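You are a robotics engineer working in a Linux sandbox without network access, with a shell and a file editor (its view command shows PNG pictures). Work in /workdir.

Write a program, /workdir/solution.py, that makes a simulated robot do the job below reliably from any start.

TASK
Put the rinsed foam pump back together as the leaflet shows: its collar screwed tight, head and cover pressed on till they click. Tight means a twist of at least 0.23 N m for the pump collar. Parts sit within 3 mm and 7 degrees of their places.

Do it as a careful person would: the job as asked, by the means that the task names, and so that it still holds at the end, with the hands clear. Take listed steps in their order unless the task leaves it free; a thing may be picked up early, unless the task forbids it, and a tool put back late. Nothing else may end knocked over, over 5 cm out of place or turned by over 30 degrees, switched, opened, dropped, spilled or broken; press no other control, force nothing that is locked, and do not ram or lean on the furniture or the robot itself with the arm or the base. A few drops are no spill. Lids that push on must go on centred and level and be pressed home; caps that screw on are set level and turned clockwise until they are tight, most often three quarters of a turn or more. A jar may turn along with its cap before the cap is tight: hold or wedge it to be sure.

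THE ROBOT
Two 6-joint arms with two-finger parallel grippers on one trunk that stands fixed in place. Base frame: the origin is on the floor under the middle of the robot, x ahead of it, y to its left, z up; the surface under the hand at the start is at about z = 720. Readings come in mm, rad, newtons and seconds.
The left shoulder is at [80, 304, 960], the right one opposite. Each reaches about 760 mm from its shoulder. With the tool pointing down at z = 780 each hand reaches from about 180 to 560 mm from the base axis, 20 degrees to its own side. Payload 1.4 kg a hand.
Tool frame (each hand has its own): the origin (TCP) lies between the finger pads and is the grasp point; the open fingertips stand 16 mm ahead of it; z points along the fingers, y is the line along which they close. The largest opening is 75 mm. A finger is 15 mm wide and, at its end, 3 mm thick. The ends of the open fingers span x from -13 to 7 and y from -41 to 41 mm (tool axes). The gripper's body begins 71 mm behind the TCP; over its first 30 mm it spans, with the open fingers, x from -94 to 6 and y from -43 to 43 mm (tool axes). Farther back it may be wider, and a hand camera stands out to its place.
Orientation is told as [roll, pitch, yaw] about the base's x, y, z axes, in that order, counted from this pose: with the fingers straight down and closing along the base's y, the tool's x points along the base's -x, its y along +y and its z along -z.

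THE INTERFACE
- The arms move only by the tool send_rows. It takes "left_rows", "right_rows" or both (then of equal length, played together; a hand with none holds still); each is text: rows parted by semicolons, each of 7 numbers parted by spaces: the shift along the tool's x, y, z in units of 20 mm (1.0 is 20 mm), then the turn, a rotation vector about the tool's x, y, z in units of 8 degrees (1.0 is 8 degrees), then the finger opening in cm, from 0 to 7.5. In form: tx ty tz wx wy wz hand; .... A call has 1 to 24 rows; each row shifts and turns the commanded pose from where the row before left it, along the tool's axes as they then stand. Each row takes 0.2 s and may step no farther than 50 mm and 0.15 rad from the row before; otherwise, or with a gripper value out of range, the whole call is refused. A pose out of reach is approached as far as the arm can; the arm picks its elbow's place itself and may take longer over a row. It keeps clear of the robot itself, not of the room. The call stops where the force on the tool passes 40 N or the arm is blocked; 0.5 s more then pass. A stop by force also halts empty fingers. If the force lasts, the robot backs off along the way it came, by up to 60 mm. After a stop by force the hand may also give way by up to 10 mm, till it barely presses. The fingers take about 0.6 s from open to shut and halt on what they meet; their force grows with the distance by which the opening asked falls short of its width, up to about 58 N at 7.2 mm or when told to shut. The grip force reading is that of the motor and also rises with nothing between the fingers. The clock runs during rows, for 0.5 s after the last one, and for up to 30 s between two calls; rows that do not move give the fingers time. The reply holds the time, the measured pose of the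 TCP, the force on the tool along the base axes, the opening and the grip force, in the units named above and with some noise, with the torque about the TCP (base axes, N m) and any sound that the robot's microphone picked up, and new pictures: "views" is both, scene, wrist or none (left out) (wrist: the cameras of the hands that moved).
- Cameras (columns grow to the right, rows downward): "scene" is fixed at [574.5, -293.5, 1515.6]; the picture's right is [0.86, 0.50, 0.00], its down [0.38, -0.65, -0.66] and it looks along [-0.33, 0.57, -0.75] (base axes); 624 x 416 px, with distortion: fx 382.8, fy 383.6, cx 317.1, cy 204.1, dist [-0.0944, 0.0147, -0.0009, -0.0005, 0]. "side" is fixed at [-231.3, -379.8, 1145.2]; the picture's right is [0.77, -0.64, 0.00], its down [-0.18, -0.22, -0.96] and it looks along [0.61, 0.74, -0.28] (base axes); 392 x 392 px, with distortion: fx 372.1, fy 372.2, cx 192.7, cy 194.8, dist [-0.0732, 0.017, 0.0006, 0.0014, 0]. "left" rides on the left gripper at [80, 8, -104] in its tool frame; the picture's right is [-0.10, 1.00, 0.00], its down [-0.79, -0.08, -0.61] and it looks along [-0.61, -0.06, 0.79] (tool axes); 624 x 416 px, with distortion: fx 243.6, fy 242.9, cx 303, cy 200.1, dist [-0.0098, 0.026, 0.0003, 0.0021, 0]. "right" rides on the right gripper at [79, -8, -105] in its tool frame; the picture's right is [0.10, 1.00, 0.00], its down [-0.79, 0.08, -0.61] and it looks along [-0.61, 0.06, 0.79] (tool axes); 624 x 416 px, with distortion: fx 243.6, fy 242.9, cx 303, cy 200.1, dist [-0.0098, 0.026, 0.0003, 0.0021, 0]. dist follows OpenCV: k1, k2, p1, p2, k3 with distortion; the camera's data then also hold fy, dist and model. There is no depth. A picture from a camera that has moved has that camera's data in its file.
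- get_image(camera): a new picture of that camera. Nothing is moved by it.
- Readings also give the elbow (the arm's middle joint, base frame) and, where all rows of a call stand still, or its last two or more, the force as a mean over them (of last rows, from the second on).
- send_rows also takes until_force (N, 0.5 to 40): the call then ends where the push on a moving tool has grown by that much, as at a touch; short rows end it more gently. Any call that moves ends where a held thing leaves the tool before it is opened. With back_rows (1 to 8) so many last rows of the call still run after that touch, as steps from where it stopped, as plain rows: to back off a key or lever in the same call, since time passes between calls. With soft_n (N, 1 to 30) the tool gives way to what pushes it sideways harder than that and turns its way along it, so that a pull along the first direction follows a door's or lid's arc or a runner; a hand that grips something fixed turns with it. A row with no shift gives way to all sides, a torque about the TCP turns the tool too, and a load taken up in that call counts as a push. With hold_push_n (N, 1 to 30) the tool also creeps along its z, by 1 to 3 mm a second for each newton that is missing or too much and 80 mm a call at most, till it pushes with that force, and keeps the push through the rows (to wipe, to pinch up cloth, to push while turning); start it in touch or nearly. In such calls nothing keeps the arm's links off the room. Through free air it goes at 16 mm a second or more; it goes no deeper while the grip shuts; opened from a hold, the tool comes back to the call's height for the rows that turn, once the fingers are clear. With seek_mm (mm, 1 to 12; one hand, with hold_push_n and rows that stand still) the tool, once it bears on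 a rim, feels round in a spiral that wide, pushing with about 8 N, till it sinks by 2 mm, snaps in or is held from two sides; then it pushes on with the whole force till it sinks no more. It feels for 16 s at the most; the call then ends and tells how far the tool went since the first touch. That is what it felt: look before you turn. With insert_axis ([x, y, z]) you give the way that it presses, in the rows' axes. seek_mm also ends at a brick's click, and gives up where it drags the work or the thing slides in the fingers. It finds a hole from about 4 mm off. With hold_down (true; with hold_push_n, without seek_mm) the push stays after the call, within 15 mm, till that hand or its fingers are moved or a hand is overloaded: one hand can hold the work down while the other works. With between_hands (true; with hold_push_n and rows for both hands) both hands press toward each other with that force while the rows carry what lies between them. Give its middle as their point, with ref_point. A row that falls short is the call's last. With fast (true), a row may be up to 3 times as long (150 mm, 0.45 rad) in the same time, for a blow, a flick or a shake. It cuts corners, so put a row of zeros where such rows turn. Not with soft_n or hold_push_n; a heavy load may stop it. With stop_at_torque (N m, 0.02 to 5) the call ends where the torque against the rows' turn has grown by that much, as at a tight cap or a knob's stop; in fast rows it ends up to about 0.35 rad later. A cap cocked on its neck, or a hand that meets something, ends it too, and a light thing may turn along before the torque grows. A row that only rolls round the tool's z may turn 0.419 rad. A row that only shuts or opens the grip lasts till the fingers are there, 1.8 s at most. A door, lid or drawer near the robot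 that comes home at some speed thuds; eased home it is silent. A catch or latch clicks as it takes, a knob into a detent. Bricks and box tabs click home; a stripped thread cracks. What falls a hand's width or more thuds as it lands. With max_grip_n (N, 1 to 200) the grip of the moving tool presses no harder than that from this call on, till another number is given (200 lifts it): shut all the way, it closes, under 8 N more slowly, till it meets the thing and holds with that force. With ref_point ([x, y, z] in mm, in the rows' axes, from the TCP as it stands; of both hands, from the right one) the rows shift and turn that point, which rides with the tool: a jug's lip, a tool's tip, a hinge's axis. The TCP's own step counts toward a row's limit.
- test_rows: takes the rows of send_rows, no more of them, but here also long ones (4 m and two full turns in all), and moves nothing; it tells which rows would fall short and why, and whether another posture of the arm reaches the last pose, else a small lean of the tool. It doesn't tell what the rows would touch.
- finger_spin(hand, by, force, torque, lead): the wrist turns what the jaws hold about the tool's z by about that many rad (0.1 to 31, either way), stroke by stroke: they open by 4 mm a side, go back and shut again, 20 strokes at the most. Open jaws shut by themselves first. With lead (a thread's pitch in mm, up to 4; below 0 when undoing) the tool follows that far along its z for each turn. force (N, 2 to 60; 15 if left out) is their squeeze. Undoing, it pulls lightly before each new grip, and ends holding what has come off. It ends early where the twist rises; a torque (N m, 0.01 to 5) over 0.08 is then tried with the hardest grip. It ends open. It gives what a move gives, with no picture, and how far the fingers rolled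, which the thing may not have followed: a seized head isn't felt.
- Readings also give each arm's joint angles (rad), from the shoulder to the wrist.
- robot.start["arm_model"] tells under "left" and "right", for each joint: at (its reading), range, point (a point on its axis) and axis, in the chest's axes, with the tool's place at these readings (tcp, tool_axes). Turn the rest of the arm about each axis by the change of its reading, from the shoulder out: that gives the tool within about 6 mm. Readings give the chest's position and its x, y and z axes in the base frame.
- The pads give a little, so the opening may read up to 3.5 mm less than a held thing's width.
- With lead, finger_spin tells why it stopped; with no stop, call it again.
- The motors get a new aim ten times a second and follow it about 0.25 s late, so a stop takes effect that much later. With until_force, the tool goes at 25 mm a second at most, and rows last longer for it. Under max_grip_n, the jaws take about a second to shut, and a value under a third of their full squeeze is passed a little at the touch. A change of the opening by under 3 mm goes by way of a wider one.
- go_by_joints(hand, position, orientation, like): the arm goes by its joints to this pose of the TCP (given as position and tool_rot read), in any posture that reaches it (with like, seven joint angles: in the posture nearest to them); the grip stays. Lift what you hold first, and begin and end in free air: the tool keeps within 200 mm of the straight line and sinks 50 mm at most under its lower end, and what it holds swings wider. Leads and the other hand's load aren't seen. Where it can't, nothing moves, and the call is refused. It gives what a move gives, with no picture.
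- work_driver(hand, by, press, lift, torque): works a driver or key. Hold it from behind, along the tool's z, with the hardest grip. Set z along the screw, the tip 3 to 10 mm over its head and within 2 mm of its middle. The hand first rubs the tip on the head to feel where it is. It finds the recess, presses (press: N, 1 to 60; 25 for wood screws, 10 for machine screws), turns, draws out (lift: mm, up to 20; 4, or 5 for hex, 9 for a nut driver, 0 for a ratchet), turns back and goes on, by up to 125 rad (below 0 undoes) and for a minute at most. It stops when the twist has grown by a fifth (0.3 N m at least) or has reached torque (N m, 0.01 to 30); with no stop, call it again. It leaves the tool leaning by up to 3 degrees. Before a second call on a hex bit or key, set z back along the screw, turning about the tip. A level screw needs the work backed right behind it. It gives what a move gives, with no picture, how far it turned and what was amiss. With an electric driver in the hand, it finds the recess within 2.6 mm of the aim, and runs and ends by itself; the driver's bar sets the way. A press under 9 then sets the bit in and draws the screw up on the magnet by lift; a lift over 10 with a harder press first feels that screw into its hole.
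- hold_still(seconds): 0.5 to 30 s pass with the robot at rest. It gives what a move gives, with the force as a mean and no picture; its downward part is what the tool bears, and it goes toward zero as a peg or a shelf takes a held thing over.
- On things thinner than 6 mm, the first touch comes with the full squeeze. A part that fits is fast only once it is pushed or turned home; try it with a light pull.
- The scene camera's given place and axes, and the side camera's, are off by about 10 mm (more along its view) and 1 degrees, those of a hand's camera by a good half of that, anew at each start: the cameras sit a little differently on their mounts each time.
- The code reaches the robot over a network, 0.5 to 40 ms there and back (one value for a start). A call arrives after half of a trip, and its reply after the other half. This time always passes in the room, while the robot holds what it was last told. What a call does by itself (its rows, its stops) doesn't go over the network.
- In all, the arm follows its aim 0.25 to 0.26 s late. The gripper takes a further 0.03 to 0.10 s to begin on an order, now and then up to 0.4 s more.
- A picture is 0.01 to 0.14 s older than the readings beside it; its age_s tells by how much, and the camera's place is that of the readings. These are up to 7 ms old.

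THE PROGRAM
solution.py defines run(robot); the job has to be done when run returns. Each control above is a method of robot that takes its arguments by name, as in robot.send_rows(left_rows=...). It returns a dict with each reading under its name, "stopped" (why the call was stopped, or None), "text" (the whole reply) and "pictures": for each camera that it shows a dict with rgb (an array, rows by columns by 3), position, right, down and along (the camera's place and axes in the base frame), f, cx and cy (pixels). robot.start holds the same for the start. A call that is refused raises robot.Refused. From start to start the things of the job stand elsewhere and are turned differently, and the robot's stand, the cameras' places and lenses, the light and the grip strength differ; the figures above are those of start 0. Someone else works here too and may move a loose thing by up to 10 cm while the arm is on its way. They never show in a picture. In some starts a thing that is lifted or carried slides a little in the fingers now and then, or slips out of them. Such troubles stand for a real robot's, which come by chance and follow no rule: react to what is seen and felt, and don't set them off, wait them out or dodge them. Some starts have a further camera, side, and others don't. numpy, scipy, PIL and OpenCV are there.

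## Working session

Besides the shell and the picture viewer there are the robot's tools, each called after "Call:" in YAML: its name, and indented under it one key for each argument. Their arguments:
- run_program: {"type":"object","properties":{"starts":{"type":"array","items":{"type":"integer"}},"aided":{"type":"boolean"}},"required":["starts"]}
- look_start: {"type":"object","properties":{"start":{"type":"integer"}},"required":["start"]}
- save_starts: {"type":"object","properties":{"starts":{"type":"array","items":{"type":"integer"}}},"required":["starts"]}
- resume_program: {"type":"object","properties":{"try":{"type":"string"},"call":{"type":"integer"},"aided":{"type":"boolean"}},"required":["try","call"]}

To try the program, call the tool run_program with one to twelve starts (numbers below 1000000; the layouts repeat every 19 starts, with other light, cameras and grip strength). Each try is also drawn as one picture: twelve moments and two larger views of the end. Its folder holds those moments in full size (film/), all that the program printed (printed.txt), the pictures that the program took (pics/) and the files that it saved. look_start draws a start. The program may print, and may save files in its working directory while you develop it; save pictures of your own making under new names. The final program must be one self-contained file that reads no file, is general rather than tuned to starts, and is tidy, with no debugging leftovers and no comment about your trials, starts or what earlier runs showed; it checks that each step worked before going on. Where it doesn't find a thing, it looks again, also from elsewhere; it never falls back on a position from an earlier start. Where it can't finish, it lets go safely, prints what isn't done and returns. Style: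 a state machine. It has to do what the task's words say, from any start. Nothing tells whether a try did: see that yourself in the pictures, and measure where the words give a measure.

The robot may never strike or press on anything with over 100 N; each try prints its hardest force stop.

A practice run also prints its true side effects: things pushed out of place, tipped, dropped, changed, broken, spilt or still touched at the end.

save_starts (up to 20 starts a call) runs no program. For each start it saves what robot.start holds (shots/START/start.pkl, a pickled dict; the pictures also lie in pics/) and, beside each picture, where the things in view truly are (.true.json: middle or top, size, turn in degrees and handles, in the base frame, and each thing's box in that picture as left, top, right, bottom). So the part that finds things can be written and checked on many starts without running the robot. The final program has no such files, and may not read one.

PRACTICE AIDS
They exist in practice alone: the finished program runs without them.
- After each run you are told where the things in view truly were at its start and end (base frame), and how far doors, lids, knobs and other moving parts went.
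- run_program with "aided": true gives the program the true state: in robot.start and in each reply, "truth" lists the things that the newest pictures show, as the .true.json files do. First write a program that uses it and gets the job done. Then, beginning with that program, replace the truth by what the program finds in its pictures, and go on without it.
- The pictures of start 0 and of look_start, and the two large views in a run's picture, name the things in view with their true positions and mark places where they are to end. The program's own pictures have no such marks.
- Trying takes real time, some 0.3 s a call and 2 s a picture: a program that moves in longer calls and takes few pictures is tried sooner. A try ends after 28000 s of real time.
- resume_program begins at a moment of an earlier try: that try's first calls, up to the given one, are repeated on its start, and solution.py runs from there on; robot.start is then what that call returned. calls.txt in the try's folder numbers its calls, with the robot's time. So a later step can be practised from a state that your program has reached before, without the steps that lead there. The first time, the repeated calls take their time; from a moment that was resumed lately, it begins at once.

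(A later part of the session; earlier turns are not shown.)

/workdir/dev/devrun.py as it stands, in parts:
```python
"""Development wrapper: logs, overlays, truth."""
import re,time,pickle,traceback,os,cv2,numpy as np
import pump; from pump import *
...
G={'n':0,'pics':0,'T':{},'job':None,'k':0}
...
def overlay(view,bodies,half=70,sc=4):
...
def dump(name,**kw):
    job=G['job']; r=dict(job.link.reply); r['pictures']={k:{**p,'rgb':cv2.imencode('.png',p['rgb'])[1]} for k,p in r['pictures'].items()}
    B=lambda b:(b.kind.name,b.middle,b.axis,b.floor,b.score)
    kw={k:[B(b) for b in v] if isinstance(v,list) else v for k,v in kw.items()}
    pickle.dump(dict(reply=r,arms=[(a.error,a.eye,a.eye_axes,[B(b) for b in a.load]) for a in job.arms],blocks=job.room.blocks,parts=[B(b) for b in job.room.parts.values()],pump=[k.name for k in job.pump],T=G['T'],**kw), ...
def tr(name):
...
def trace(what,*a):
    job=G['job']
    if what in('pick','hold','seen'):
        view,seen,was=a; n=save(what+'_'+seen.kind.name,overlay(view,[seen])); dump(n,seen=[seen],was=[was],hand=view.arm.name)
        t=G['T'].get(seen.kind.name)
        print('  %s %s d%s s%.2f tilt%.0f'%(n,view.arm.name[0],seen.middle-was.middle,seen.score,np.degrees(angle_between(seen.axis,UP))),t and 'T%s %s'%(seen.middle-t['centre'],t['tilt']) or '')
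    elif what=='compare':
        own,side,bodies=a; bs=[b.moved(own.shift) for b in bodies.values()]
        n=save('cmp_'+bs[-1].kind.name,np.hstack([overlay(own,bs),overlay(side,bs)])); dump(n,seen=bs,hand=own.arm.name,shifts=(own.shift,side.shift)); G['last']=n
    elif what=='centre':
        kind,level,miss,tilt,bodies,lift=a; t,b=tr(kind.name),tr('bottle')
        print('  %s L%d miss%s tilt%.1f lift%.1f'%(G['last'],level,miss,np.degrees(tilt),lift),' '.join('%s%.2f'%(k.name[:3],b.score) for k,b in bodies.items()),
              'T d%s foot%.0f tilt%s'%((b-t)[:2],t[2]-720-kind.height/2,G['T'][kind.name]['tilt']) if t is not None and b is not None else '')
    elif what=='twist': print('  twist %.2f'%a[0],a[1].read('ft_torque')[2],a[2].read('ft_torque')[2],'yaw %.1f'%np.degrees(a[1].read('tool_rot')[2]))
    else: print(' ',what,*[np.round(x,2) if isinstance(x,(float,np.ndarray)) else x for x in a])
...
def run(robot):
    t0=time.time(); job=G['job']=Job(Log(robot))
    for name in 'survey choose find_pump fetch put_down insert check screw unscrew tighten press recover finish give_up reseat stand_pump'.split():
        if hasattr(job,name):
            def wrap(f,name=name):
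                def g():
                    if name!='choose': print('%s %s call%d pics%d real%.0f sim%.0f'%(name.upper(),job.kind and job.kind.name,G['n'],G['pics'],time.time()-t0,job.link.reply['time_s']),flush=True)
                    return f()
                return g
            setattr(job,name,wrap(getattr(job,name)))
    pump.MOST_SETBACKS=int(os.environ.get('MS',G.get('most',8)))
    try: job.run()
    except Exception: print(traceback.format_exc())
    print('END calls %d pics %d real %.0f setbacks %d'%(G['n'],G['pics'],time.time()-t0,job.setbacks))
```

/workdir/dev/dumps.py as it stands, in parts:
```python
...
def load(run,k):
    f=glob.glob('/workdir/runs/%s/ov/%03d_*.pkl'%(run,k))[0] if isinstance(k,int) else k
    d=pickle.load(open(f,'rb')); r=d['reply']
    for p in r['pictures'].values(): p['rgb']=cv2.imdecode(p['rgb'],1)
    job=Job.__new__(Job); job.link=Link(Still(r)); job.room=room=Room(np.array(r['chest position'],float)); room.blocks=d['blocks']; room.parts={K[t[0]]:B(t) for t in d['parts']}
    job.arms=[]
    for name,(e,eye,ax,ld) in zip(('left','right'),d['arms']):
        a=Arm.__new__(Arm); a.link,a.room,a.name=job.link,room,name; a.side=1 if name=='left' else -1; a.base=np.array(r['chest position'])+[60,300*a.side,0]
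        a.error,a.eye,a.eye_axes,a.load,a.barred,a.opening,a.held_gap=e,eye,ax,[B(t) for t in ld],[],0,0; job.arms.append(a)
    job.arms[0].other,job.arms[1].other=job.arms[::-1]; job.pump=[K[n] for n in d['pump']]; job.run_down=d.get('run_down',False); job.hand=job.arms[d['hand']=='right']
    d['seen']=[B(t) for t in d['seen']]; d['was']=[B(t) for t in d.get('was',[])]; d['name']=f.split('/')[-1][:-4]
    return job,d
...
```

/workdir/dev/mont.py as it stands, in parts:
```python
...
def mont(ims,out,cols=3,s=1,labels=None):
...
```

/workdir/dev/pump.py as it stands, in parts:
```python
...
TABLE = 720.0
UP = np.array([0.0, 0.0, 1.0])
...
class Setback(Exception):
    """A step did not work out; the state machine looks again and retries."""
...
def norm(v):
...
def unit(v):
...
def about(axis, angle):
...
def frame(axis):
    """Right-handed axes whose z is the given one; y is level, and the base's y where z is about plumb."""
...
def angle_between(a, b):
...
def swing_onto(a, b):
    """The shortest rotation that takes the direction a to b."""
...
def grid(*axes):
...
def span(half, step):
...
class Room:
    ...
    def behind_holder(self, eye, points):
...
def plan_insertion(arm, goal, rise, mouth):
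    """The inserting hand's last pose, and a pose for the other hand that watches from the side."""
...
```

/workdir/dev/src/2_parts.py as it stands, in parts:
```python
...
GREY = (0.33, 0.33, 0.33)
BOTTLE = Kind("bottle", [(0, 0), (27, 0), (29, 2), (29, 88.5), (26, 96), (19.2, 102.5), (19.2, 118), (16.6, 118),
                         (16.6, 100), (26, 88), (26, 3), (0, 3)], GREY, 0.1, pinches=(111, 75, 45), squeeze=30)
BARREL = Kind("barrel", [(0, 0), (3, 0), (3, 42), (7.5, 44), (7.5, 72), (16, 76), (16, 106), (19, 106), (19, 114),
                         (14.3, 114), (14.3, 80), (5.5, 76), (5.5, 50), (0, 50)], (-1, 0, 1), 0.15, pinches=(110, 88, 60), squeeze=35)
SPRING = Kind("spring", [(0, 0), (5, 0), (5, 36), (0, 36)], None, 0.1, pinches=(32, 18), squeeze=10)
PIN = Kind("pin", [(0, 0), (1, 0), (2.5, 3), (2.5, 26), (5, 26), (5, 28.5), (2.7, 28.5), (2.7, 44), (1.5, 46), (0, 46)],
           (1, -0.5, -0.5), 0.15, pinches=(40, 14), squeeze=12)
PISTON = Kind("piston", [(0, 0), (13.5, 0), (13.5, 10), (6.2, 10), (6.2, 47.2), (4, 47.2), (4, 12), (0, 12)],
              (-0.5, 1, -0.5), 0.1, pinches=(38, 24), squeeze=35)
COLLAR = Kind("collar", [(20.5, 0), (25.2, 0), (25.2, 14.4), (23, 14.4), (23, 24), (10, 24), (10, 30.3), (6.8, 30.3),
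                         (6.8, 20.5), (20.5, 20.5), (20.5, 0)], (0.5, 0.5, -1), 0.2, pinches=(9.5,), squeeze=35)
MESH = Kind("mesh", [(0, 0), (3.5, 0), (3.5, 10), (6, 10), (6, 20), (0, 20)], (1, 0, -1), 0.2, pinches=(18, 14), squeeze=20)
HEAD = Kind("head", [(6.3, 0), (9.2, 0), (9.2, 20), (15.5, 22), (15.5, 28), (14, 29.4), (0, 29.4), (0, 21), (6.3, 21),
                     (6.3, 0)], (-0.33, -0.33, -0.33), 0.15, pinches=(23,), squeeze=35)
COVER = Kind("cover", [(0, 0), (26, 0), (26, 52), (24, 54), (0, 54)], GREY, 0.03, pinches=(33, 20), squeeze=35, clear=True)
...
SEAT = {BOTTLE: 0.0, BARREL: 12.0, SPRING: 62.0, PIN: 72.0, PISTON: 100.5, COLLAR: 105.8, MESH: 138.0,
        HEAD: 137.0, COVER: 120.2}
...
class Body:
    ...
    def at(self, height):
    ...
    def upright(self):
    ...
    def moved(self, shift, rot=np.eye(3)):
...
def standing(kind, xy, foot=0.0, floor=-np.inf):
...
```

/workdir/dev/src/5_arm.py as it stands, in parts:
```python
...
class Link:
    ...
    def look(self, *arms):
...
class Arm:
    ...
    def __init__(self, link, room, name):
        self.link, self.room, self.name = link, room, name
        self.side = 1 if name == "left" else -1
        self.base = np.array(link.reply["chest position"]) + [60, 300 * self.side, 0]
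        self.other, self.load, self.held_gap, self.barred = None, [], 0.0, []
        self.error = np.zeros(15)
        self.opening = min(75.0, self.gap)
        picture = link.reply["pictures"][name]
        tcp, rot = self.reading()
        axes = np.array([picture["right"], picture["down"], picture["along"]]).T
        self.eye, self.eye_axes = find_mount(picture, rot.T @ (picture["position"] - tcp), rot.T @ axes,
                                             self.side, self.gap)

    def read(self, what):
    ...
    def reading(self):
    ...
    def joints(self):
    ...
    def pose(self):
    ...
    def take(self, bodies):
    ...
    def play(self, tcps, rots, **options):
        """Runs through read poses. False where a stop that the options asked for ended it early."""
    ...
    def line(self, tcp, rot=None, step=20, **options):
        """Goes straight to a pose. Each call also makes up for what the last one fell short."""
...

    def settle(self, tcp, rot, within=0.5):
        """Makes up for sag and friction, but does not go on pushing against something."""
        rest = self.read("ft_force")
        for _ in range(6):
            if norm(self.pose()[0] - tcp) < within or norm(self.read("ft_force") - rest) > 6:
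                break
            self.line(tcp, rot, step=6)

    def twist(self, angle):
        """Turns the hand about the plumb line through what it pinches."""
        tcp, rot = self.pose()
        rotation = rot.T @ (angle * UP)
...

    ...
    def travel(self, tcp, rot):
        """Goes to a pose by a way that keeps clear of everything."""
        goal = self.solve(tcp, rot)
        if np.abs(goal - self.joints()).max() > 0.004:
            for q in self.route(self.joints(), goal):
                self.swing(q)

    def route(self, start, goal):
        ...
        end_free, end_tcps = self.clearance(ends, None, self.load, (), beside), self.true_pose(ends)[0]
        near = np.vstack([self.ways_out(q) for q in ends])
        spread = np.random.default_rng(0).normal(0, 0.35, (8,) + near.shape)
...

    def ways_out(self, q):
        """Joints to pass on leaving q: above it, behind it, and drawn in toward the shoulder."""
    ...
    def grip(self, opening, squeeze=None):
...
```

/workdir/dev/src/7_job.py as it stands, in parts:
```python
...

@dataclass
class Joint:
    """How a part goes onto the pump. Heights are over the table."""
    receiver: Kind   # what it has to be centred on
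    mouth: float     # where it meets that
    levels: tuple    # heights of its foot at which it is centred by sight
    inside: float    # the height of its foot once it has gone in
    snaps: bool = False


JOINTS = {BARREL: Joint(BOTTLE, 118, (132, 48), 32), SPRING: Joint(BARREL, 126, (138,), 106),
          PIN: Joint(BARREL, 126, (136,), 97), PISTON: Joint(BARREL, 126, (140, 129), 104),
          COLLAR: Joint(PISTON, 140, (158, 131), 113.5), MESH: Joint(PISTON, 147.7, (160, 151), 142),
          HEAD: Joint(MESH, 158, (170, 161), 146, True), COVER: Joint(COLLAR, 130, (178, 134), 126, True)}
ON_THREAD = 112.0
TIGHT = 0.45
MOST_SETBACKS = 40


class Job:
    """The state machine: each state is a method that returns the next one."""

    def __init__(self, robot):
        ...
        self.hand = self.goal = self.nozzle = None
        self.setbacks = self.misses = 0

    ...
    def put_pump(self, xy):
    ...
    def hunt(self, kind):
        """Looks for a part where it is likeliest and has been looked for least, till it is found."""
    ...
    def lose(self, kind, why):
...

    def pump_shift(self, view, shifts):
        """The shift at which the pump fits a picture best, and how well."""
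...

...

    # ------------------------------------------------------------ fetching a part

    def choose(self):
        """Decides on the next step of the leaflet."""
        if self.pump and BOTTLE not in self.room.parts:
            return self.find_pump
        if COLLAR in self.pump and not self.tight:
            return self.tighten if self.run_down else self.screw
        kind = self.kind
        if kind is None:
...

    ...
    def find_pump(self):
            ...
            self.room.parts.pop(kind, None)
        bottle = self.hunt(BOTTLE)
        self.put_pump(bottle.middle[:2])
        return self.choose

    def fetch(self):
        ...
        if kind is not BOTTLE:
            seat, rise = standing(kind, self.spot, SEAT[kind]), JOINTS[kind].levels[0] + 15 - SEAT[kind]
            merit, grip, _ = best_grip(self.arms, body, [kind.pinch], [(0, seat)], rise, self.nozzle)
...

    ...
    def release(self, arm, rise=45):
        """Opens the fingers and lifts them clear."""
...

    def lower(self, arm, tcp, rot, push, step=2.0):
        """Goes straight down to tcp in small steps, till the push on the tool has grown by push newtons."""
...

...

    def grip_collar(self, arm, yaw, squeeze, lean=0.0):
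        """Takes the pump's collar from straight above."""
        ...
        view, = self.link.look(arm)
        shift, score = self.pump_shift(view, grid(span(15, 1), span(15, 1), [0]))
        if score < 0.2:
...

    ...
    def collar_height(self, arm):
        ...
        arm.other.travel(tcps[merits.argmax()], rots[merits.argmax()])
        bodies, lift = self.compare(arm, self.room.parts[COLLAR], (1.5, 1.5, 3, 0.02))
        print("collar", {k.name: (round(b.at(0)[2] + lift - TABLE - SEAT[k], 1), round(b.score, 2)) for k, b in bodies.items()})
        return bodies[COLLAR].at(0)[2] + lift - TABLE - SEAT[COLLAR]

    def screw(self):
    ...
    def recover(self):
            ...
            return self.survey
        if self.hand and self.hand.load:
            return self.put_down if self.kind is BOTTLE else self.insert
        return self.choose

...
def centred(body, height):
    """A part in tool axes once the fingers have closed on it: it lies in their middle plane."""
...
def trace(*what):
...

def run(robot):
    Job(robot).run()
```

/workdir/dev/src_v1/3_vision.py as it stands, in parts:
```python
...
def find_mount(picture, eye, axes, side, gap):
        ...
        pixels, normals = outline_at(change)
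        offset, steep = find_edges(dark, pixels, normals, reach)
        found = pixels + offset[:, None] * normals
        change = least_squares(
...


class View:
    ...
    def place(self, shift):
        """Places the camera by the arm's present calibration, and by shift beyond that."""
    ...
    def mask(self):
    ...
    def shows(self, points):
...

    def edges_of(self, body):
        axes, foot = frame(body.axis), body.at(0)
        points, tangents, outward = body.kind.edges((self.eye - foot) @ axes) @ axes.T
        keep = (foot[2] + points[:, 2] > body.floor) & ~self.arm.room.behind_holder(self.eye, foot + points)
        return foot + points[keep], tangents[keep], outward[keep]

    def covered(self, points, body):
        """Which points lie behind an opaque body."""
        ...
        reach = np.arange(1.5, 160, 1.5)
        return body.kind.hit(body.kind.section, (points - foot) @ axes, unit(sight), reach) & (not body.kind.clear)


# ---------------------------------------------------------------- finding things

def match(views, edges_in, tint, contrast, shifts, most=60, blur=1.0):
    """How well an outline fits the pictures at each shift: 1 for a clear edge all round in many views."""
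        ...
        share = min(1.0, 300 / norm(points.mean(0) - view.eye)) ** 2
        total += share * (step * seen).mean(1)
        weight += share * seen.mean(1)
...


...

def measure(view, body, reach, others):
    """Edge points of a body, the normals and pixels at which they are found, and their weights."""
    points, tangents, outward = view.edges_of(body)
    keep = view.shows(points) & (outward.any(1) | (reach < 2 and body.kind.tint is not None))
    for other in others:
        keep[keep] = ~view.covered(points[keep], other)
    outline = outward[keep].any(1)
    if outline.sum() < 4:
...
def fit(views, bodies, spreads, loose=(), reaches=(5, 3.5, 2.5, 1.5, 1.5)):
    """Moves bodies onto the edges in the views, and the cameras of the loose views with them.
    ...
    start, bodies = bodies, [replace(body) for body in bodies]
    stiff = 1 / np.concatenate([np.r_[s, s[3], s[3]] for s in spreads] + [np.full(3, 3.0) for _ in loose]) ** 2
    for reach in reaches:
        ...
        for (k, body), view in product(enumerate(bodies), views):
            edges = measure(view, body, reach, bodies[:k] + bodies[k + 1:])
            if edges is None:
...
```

View /tmp/m.png

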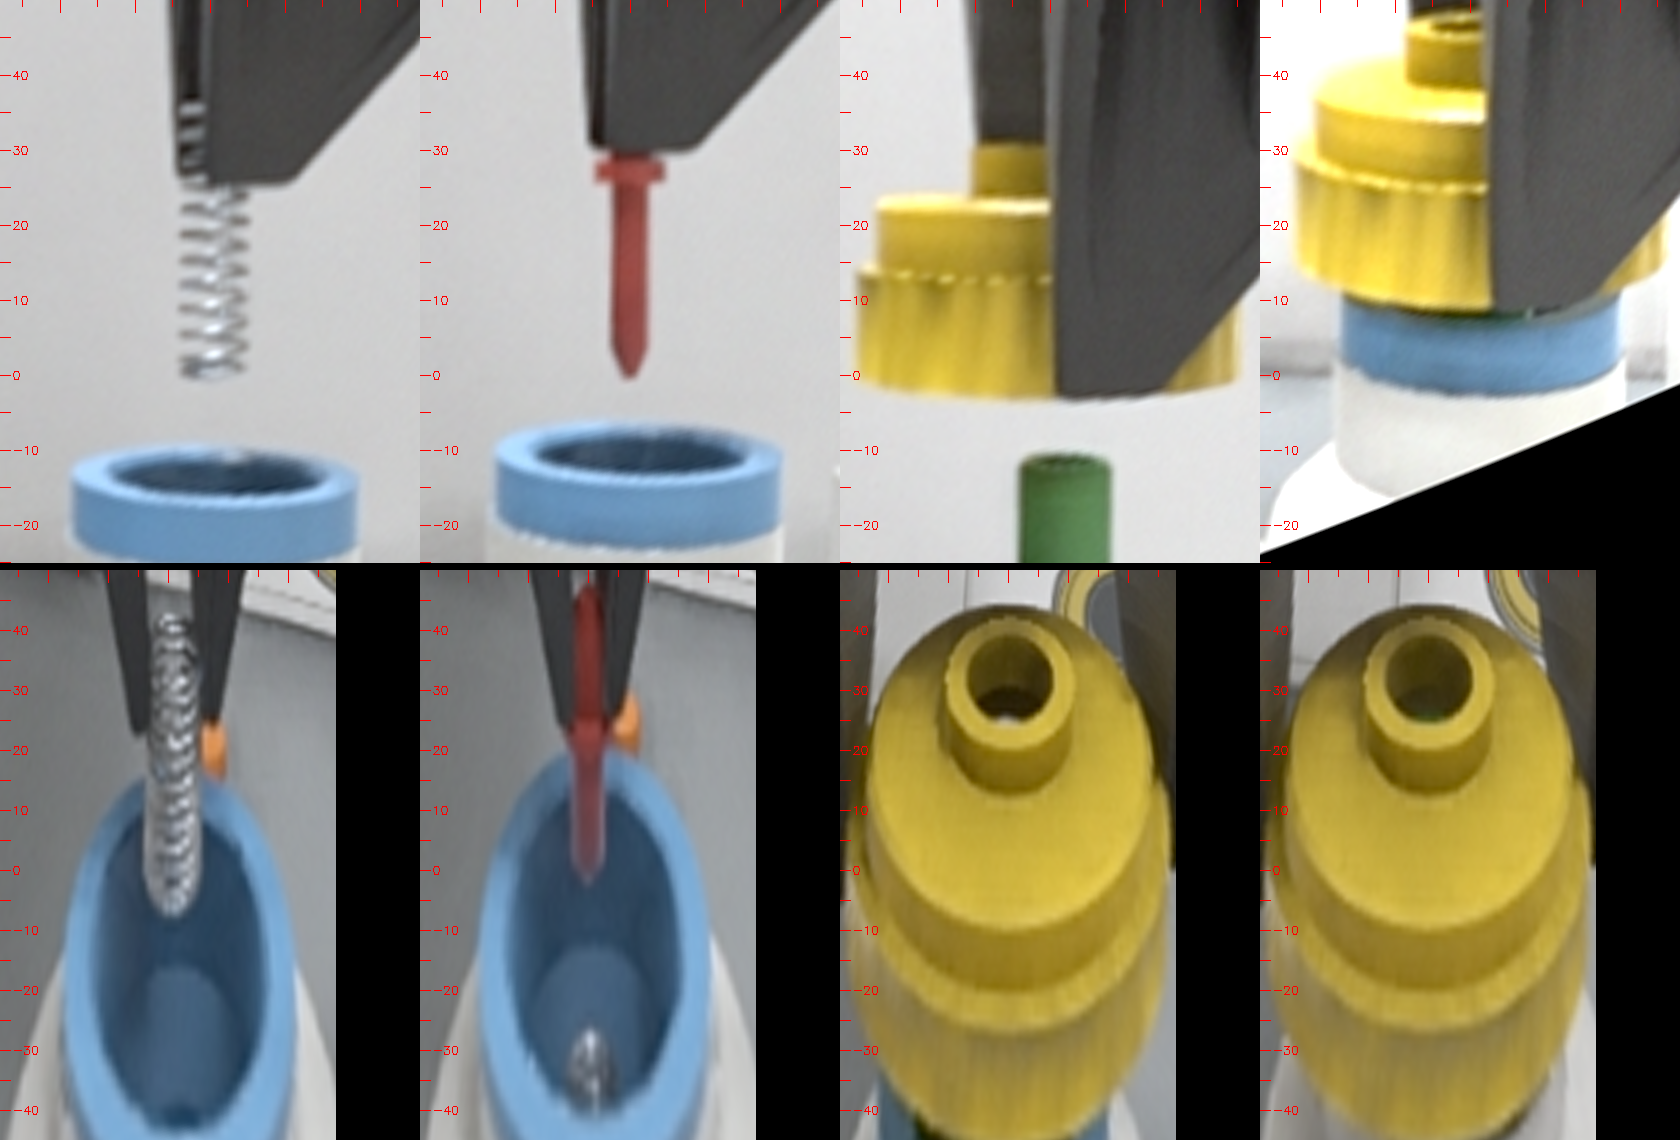

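```bash
cd /workdir/dev; python3 - <<'E'
def sub(p,*pairs):
    s=open(p).read()
    for a,b in pairs:
        assert s.count(a)==1,(a,s.count(a)); s=s.replace(a,b)
    open(p,'w').write(s)
def between(p,a,b,new):
    s=open(p).read(); i=s.index(a); j=s.index(b,i); open(p,'w').write(s[:i]+new+s[j:])
open('ed.py','w').write('''def sub(p,*pairs):
    p='/workdir/dev/src/'+p; s=open(p).read()
    for a,b in pairs:
        assert s.count(a)==1,(a,s.count(a)); s=s.replace(a,b)
    open(p,'w').write(s)
def between(p,a,b,new):
    p='/workdir/dev/src/'+p; s=open(p).read(); assert s.count(a)==1,(a,s.count(a)); i=s.index(a); j=s.index(b,i); open(p,'w').write(s[:i]+new+s[j:])
''')
from ed import *
sub('2_parts.py',
 ("[(0, 0), (3, 0), (3, 42), (7.5, 44), (7.5, 72), (16, 76), (16, 106), (19, 106), (19, 114),\n                         (14.3, 114), (14.3, 80), (5.5, 76), (5.5, 50), (0, 50)]",
  "[(0, 0), (2.5, 0), (2.5, 44), (7.5, 48), (7.5, 74), (16, 82), (16, 106), (19, 106), (19, 114),\n                         (14.3, 114), (14.3, 83), (5.8, 75), (5.8, 50), (0, 50)]"),
 ("(29, 88.5), (26, 96), (19.2, 102.5), (19.2, 118)","(29, 88), (26.8, 96), (19.5, 103), (19.5, 118)"),
 ("(0, 0), (5, 0), (5, 36), (0, 36)","(0, 0), (4.9, 0), (4.9, 36), (0, 36)"),
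 ("(1, 0), (2.5, 3), (2.5, 26), (5, 26), (5, 28.5), (2.7, 28.5), (2.7, 44), (1.5, 46)","(0.8, 0), (2.5, 4.5), (2.5, 26), (4.8, 26), (4.8, 28.5), (2.5, 28.5), (2.5, 44), (1.5, 46)"),
 ("pinches=(40, 14)","pinches=(42, 14)"),
 ("(25.2, 0), (25.2, 14.4)","(25.4, 0), (25.4, 14.4)"))
sub('3_vision.py',
 ('''    def edges_of(self, body):
        axes, foot = frame(body.axis), body.at(0)
        points, tangents, outward = body.kind.edges((self.eye - foot) @ axes) @ axes.T
        keep = (foot[2] + points[:, 2] > body.floor) & ~self.arm.room.behind_holder(self.eye, foot + points)
''','''    def edges_of(self, body, others=()):
        axes, foot = frame(body.axis), body.at(0)
        points, tangents, outward = body.kind.edges((self.eye - foot) @ axes) @ axes.T
        keep = (foot[2] + points[:, 2] > body.floor) & ~self.arm.room.behind_holder(self.eye, foot + points)
        for other in others:
            if other is not body and not other.kind.clear:
                keep[keep] = ~self.covered(foot + points[keep], other)
'''),
 ("unit(sight), reach) & (not body.kind.clear)\n",'''unit(sight), reach)

    def sets_off(self, body):
        """Whether a part stands out as its tint says. A pale one does so only against the table."""
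        return body.kind not in (BOTTLE, COVER) or unit(body.middle - self.eye)[2] < -0.7
'''),
 ("most=60, blur=1.0):","most=60, blur=1.0, signed=True):"),
 ("total += share * (step * seen).mean(1)","total += share * ((step if signed else np.abs(step)) * seen).mean(1)"),
 ('''    points, tangents, outward = view.edges_of(body)
    keep = view.shows(points) & (outward.any(1) | (reach < 2 and body.kind.tint is not None))
    for other in others:
        keep[keep] = ~view.covered(points[keep], other)
''','''    points, tangents, outward = view.edges_of(body, others)
    keep = view.shows(points) & (outward.any(1) | (reach < 2.2 and body.kind.tint is not None))
'''),
 ("pixels, normals, reach)\n    inner_offset","pixels, normals, reach, view.sets_off(body))\n    inner_offset"),
 ("measure(view, body, reach, bodies[:k] + bodies[k + 1:])","measure(view, body, reach, bodies)"),
 ("[np.full(3, 3.0) for _ in loose]","[np.full(3, 5.0) for _ in loose]"),
 ('''def measure(view''','''def merits_among(view, body, others, shifts):
    """How well a body fits one view at each shift, counting less where the others hide most of it."""
    edges = view.edges_of(body, others)
    return (match([view], lambda _: edges, body.kind.tint, body.kind.contrast, shifts, signed=view.sets_off(body))
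            * min(1, edges[2].any(1).sum() / 20) * (0.6 if body.kind in (BOTTLE, COVER) else 1))


def measure(view'''))
sub('5_arm.py',
 ('''        near = np.vstack([self.ways_out(q) for q in ends])''','''        if end_free[1] < min(-6, end_free[0]):
            self.barred.append(goal)
            raise Setback(f"there is no room for the {self.name} arm where it should go")
        near = np.vstack([self.ways_out(q) for q in ends])'''),
 ("if np.abs(goal - self.joints()).max() > 0.004:","if np.abs(goal - self.joints()).max() > 0.015:"),
 ("self.error = np.zeros(15)","self.error, self.offset = np.zeros(15), np.zeros(3)"))
between('5_arm.py','    def settle(','    def twist(','''    def settle(self, tcp, rot, within=1.2):
        """Makes up for sag and friction, but does not go on pushing against something."""
        rest = self.read("ft_force")
        for _ in range(3):
            if norm(self.pose()[0] - tcp) < within or norm(self.read("ft_force") - rest) > 7:
                break
            self.line(tcp, rot, step=8)

    def nudge(self, shift):
        """A small shift in a single row, which scatters less than a longer motion does."""
        tcp, rot = self.reading()
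        self.play([tcp + rot @ self.pose()[1].T @ shift], [rot])

''')
between('7_job.py','@dataclass\nclass Joint:','ON_THREAD','''@dataclass
class Joint:
    """How a part goes onto the pump. Heights are those of its foot over the table.

    Each gate is a height at which it can catch on a rim, the height over its foot at which it would,
    and how closely it has to be centred there.
    """
    receiver: Kind
    hover: float
    gates: tuple
    snaps: bool = False


JOINTS = {BARREL: Joint(BOTTLE, 140, ((36, 82, 0.8),)),
          SPRING: Joint(BARREL, 146, ((126, 0, 2.0),)),
          PIN: Joint(BARREL, 146, ((126, 0, 2.0), (98, 0, 0.8))),
          PISTON: Joint(BARREL, 146, ((126, 0, 0.45),)),
          COLLAR: Joint(PISTON, 172, ((147.7, 0, 2.0), (127.2, 20.5, 0.45))),
          MESH: Joint(PISTON, 166, ((147.7, 0, 0.45),)),
          HEAD: Joint(MESH, 176, ((158, 0, 0.45),), snaps=True),
          COVER: Joint(COLLAR, 184, ((166.4, 0, 1.5), (130, 0, 0.45)), snaps=True)}
''')
between('7_job.py','    def pump_shift(','    # ------------------------------------------------------------ fetching','''    def outside(self):
        """The parts of the pump that can be seen from outside."""
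        hidden = [SPRING, PIN] + [BARREL] * (COLLAR in self.pump) + [PISTON, MESH] * (HEAD in self.pump)
        return [self.room.parts[kind] for kind in self.pump if kind not in hidden]

    def pump_shift(self, view, reach, others=()):
        """The level shift at which the pump fits a picture best, and how well."""
        shifts, pump = grid(span(reach, 1), span(reach, 1), [0]), self.outside()
        merit = sum(merits_among(view, body, [*pump, *others], shifts) for body in pump)
        best = (merit - 0.15 * (norm(shifts) / reach) ** 2).argmax()
        return shifts[best], merit[best]

    def compare(self, arm, extra, spread, reach):
        """The pump's outside and one more body, measured by both cameras, at the places that this arm reckons with.

        The pump may be reach mm off, and the other body by about spread (in x, y, z and rad).
        """
        own, side = self.link.look(arm, arm.other)
        shift, own_merit = self.pump_shift(own, reach, [extra])
        self.put_pump(self.spot + shift[:2])
        if not arm.load:
            extra = extra.moved(shift)
        pump = [body for body in self.outside() if body.kind is not extra.kind]
        side.place(arm.other.offset)
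        side.mask()
        steps = span(reach + 4, 1)
        shifts = grid(steps, steps, [0]) @ frame(unit(extra.middle - side.eye)).T
        pump_merit = sum(merits_among(side, body, pump + [extra], shifts) for body in pump)
        extra_merit = merits_among(side, extra, pump, shifts).reshape(len(steps), -1).astype(np.float32)
        extra_merit = cv2.dilate(extra_merit, np.ones((7, 7))) + cv2.dilate(extra_merit, np.ones((15, 15)))
        best = (pump_merit + extra_merit.ravel() / 2 - 0.15 * (norm(shifts) / reach) ** 2).argmax()
        if own_merit + pump_merit[best] < 0.35:
            self.lose(BOTTLE, "is not where it was")
        side.place(side.shift - shifts[best])
        side.mask()
        shifts = grid(*(span(3 * s, max(1, s / 2)) for s in spread[:3]))
        merit = sum(merits_among(view, extra, pump, shifts) for view in (own, side))
        extra = replace(extra, middle=extra.middle + shifts[(merit - 0.01 * norm(shifts / spread[:3]) ** 2).argmax()])
        bodies = fit([own, side], pump + [extra], [(1, 1, 0.5, 0.003)] * len(pump) + [spread], [own, side], (3, 2, 1.5, 1.5))
        bodies = {body.kind: body.moved(-own.shift) for body in bodies}
        trace("compare", own, side, bodies)
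        arm.other.offset = side.shift - own.shift
        self.put_pump(np.mean([bodies[body.kind].middle[:2] for body in pump], 0))
        self.height_error = own.shift[2]
        return bodies

''')
sub('7_job.py',("JOINTS[kind].levels[0] + 15 - SEAT[kind]","JOINTS[kind].hover - SEAT[kind]"))
between('7_job.py','    def lower(','    def grip_collar(','''    def lower(self, arm, tcp, rot, push, step=3.0):
        """Goes straight down to tcp in steps, till the push on the tool has grown by push newtons."""
        for _ in range(int((arm.pose()[0] - tcp)[2] / step * 1.3) + 5):
            left = (arm.pose()[0] - tcp)[2]
            if left < 0.7 or arm.read("ft_force")[2] > push:
                break
            arm.line(tcp + UP * max(left - step, 0), rot, step=5)

    def aim(self, arm, reach):
        """Measures the held part against the pump. Gives the point of the table under the receiving
        mouth, and the tool axes that hold the part upright."""
        kind = arm.load[0].kind
        bodies = self.compare(arm, arm.held()[0], (2.5, 2.5, 2.5, 0.04), reach)
        held, receiver = bodies[kind], bodies[JOINTS[kind].receiver]
        trace("aim", held, receiver, bodies)
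        if held.score < 0.25:
            raise Setback(f"the {kind.name} is not seen in the fingers")
        arm.take([held])
        top = receiver.kind.height
        return receiver.at(top) - (SEAT[receiver.kind] + top) * UP, swing_onto(held.axis, UP) @ arm.pose()[1]

    @staticmethod
    def carry(arm, origin, rot, level, **options):
        """Brings the held part's foot to level over origin."""
        tcp = origin + level * UP - rot @ arm.load[0].at(0)
        if not arm.line(tcp, rot, step=8, until_force=12, **options):
            raise Setback(f"the {arm.load[0].kind.name} met something")
        arm.settle(tcp, rot, 1.5)

    @staticmethod
    def steer(arm, origin, gate, floor):
        """Edges the held part down to floor, passing the gate only when centred. False where it catches."""
        level, tip, within = gate
        tries = stalls = 0
        while stalls < 4:
            miss = origin + (level + tip) * UP - arm.held()[0].at(tip)
            if miss[2] > level - floor:
                return True
            sink = 1.8
            if miss[2] < -0.2 and norm(miss[:2]) > within and tries < 8:
                sink, tries = np.clip(-miss[2] - 1.2, -0.5, sink), tries + (miss[2] > -2.5)
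            before = arm.pose()[0][2]
            arm.nudge(np.r_[0.8 * miss[:2], -sink])
            stalls = stalls + 1 if sink > 1.5 and before - arm.pose()[0][2] < 0.7 else max(stalls - 1, 0)
            trace("steer", miss, sink, arm.read("ft_force")[2])
            if arm.read("ft_force")[2] > 9:
                break
        return False

    def insert(self):
        """Centres the held part on the pump and lowers it in."""
        arm = self.hand
        kind, joint = self.kind, JOINTS[self.kind]
        seat = ON_THREAD - 1 if kind is COLLAR else SEAT[kind]
        mouth = np.r_[self.spot, TABLE + SEAT[joint.receiver] + joint.receiver.height]
        (last, rot), watch = plan_insertion(arm, standing(kind, self.spot, seat), joint.hover - seat, mouth)
        foot = (last + rot @ arm.load[0].at(0))[2] - TABLE
        arm.travel(last + (joint.hover - foot) * UP, rot)
        arm.other.grip(75)
        arm.other.travel(*watch)
        origin, rot = self.aim(arm, 13)
        if angle_between(arm.held()[0].axis, UP) > 0.08 or kind is BARREL:
            self.carry(arm, origin, rot, joint.hover - 8)
            origin, rot = self.aim(arm, 6)
        for gate in joint.gates:
            if gate[0] < foot:
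                break
            for attempt in range(8):
                self.carry(arm, origin, rot, gate[0] + 5)
                if attempt or gate[0] + gate[1] > 110:
                    origin, rot = self.aim(arm, 4)
                probe = 0.7 * about(2, 2.4 * attempt)[:, 0] * (attempt > 1)
                if self.steer(arm, origin + probe, gate, max(gate[0] - 2.5, foot)):
                    break
                print(kind.name, "caught")
            else:
                raise Setback(f"the {kind.name} does not go in")
        self.link.snaps = 0
        if foot > seat + 3:
            self.carry(arm, origin, rot, foot + 4)
            self.steer(arm, origin, (foot + 1, 0, 0.5), foot + 1)
        else:
            tcp = origin + seat * UP - rot @ arm.load[0].at(0)
            self.lower(arm, tcp + 8 * UP, rot, 5, step=8)
            self.lower(arm, tcp - (14 if joint.snaps else 1) * UP, rot, 14 if joint.snaps else 5)
            trace("reached", (arm.held()[0].at(0) - origin)[2], seat, self.link.snaps, arm.read("ft_force"))
            arm.nudge(UP * np.clip(arm.read("ft_force")[2] - 2, 0, 9) * 0.7)
        self.release(arm)
        self.room.parts[kind] = standing(kind, self.spot, seat)
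        arm.error[11] += 0.7 * self.height_error
        return self.check

    def check(self):
        """Sees whether the part just let go sits as it should."""
        kind, arm = self.kind, self.hand
        expected = self.room.parts.pop(kind)
        bodies = self.compare(arm, expected, (1, 1, 3, 0.03), 6)
        trace("check", bodies[kind], bodies)
        self.pump.append(kind)
        self.put_pump(self.spot)
        return self.choose

''')
sub('7_job.py',("shift, score = self.pump_shift(view, grid(span(15, 1), span(15, 1), [0]))","shift, score = self.pump_shift(view, 15)"),
 ('''        bodies, lift = self.compare(arm, self.room.parts[COLLAR], (1.5, 1.5, 3, 0.02))
        print("collar", {k.name: (round(b.at(0)[2] + lift - TABLE - SEAT[k], 1), round(b.score, 2)) for k, b in bodies.items()})
        return bodies[COLLAR].at(0)[2] + lift - TABLE - SEAT[COLLAR]
''','''        bodies = self.compare(arm, self.room.parts[COLLAR], (1, 1, 3, 0.03), 13)
        trace("check", bodies[COLLAR], bodies)
'''),("self.setbacks = self.misses = 0","self.setbacks, self.height_error = 0, 0.0"),
 ('''        if self.hand and self.hand.load:
            return self.put_down if self.kind is BOTTLE else self.insert
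''','''        if self.pump and BOTTLE not in self.room.parts:
            return self.find_pump
        if self.hand and self.hand.load:
            return self.put_down if self.goal else self.insert
'''),
 ('''        bottle = self.hunt(BOTTLE)
        self.put_pump(bottle.middle[:2])
        return self.choose''','''        hand = self.hand
        self.put_pump(self.hunt(BOTTLE).middle[:2])
        self.hand = hand
        return self.recover'''))
E
python3 - <<'E'
p='/workdir/dev/devrun.py'; s=open(p).read()
a=s.index("    elif what=='centre':"); b=s.index("    elif what=='twist'")
s=s[:a]+'''    elif what=='aim':
        held,rec,bodies=a; kind=held.kind; t,b=tr(kind.name),tr(rec.kind.name) if tr(rec.kind.name) is not None else tr('bottle'); o=rec.at(rec.kind.height)-(SEAT[rec.kind]+rec.kind.height)*UP
        print('  %s foot%.1f d%s tilt%.1f lift%.1f'%(G['last'],(held.at(0)-o)[2],(o-held.middle)[:2],np.degrees(angle_between(held.axis,UP)),job.height_error),' '.join('%s%.2f'%(k.name[:3],b.score) for k,b in bodies.items()),
              'T foot%.0f d%s tilt%s'%(t[2]-720-kind.height/2,(b-t)[:2],G['T'][kind.name]['tilt']) if t is not None and b is not None else '')
    elif what=='check':
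        body,bodies=a; t=G['T'].get(body.kind.name)
        print('  %s CHECK tilt%.1f'%(G['last'],np.degrees(angle_between(body.axis,UP))),' '.join('%s %.1f/%.2f'%(k.name[:3],b.at(0)[2]+job.height_error-720-SEAT[k],b.score) for k,b in bodies.items()),t and 'T %.1f tilt%s'%(t['centre'][2]-720-body.kind.height/2-SEAT[body.kind],t['tilt']) or '')
    elif what=='steer': G.setdefault('steer',[]).append('%.1f/%.1f/%.0f'%(norm(a[0][:2]),-a[0][2],a[2]))
'''+s[b:]
s=s.replace("    job=G['job']\n    if what in(","    job=G['job']\n    if what!='steer' and G.get('steer'): print('    steer',' '.join(G.pop('steer')))\n    if what in(")
s=s.replace("pump=[k.name for k in job.pump],","pump=[k.name for k in job.pump],run_down=job.run_down,offsets=[a.offset for a in job.arms],")
s=s.replace("print('END calls %d pics %d real %.0f setbacks %d'%(G['n'],G['pics'],time.time()-t0,job.setbacks))","print('END calls %d pics %d real %.0f cpu %.0f setbacks %d'%(G['n'],G['pics'],time.time()-t0,time.process_time(),job.setbacks))")
# keep the tool's reply short: everything goes to log.txt
s=s.replace("def run(robot):\n","def run(robot):\n    import sys; out=sys.stdout; sys.stdout=open('log.txt','w',buffering=1)\n")
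s+="    sys.stdout.close(); sys.stdout=out; L=open('log.txt').read().split('\\n'); print('\\n'.join([l[:110] for l in L if l.startswith(('setback','END','Not done','The pump','Traceback'))][-7:]))\n"
s=s.replace("import re,time,pickle,traceback,os,cv2,numpy as np","import os; os.environ['OMP_NUM_THREADS']=os.environ['OPENBLAS_NUM_THREADS']='1'\nimport re,time,pickle,traceback,cv2,numpy as np; cv2.setNumThreads(1)")
open(p,'w').write(s)
E
sed -i 's/a.error,a.eye,a.eye_axes,a.load,a.barred/a.offset=d.get("offsets",np.zeros((2,3)))[int(name=="right")]; a.error,a.eye,a.eye_axes,a.load,a.barred/' dumps.py; sh build.sh; cat > t_cmp.py <<'E'
from dumps import *; import devrun,time
ims=[]; labels=[]
def tr(what,*a):
    if what=='compare':
        own,side,bodies=a; bs=[b.moved(own.shift) for b in bodies.values()]; ims.extend([devrun.overlay(own,bs),devrun.overlay(side,bs)]); labels.extend([d['name']]*2)
pump.trace=tr
for arg in sys.argv[1:]:
  run,ks=arg.split(':')
  for k in ks.split(','):
    job,d=load(run,int(k)); arm=job.hand; t0=time.time()
    try:
        b=job.compare(arm,arm.held()[0],(2.5,2.5,2.5,0.04),13) if arm.load else job.compare(arm,standing(d['seen'][-1].kind,job.spot,SEAT[d['seen'][-1].kind]),(1,1,3,0.03),13)
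    except Setback as e: print(d['name'],e); continue
    held=list(b.values())[-1]; rec=b[JOINTS[held.kind].receiver]; o=rec.at(rec.kind.height)-(SEAT[rec.kind]+rec.kind.height)*UP; T=d['T']; t=T.get(held.kind.name)
    print(d['name'],'foot%.1f d%s tilt%.1f lift%.1f off%s'%((held.at(0)-o)[2],(o-held.middle)[:2],np.degrees(angle_between(held.axis,UP)),job.height_error,arm.other.offset),' '.join('%s%.2f'%(k.name[:3],x.score) for k,x in b.items()),t and 'T foot%.0f d%s tilt%s'%(t['centre'][2]-720-held.kind.height/2,np.subtract(T['bottle']['centre'],t['centre'])[:2],t['tilt']),'t%.1f'%(time.time()-t0))
mont(ims,'/tmp/m.png',4,1,labels)
E
python3 t_cmp.py 028_start17:7,8,14 028_start2:3,7,11,37,38
```

```text
007_cmp_barrel foot131.5 d[-0.7 -4.7] tilt1.3 lift-1.4 off[-3.9  2.8  7.1] bot0.43 bar0.86 T foot122 d[-1.  0.] tilt2 t0.6
008_cmp_barrel foot39.7 d[1.7 2.5] tilt0.3 lift-5.5 off[1.2 3.5 3.5] bot0.75 bar0.51 T foot38 d[1. 2.] tilt0 t0.5
014_cmp_barrel foot42.3 d[-0.4  0.5] tilt0.3 lift-7.5 off[-0.5  2.9  4.1] bot0.78 bar0.61 T foot42 d[-1.  1.] tilt0 t0.5
003_cmp_barrel foot132.0 d[0.5 3.9] tilt1.0 lift1.8 off[-2.9 -1.3 -0.4] bot0.69 bar0.67 T foot131 d[3. 3.] tilt2 t0.6
007_cmp_barrel foot51.4 d[-0.2 -2.8] tilt1.4 lift0.7 off[-0.6  0.8  0.3] bot0.73 bar0.61 T foot51 d[ 0. -2.] tilt2 t0.5
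011_cmp_barrel foot10.7 d[-1.  -0.4] tilt0.2 lift-2.5 off[ 7.5 -5.7  1.9] bot0.56 bar0.45 T foot12 d[0. 0.] tilt0 t0.5
037_cmp_collar foot159.7 d[1.1 1.1] tilt0.8 lift-1.7 off[-0.2 -1.2  0.8] bot0.70 bar0.84 pis0.88 col0.75 T foot160 d[2. 1.] tilt0 t0.9
038_cmp_collar foot129.0 d[-0.5 -2.3] tilt2.2 lift-2.0 off[ 0.7 -2.5  1. ] bot0.73 bar0.78 pis0.43 col0.86 T foot131 d[ 0. -2.] tilt1 t1.0
```

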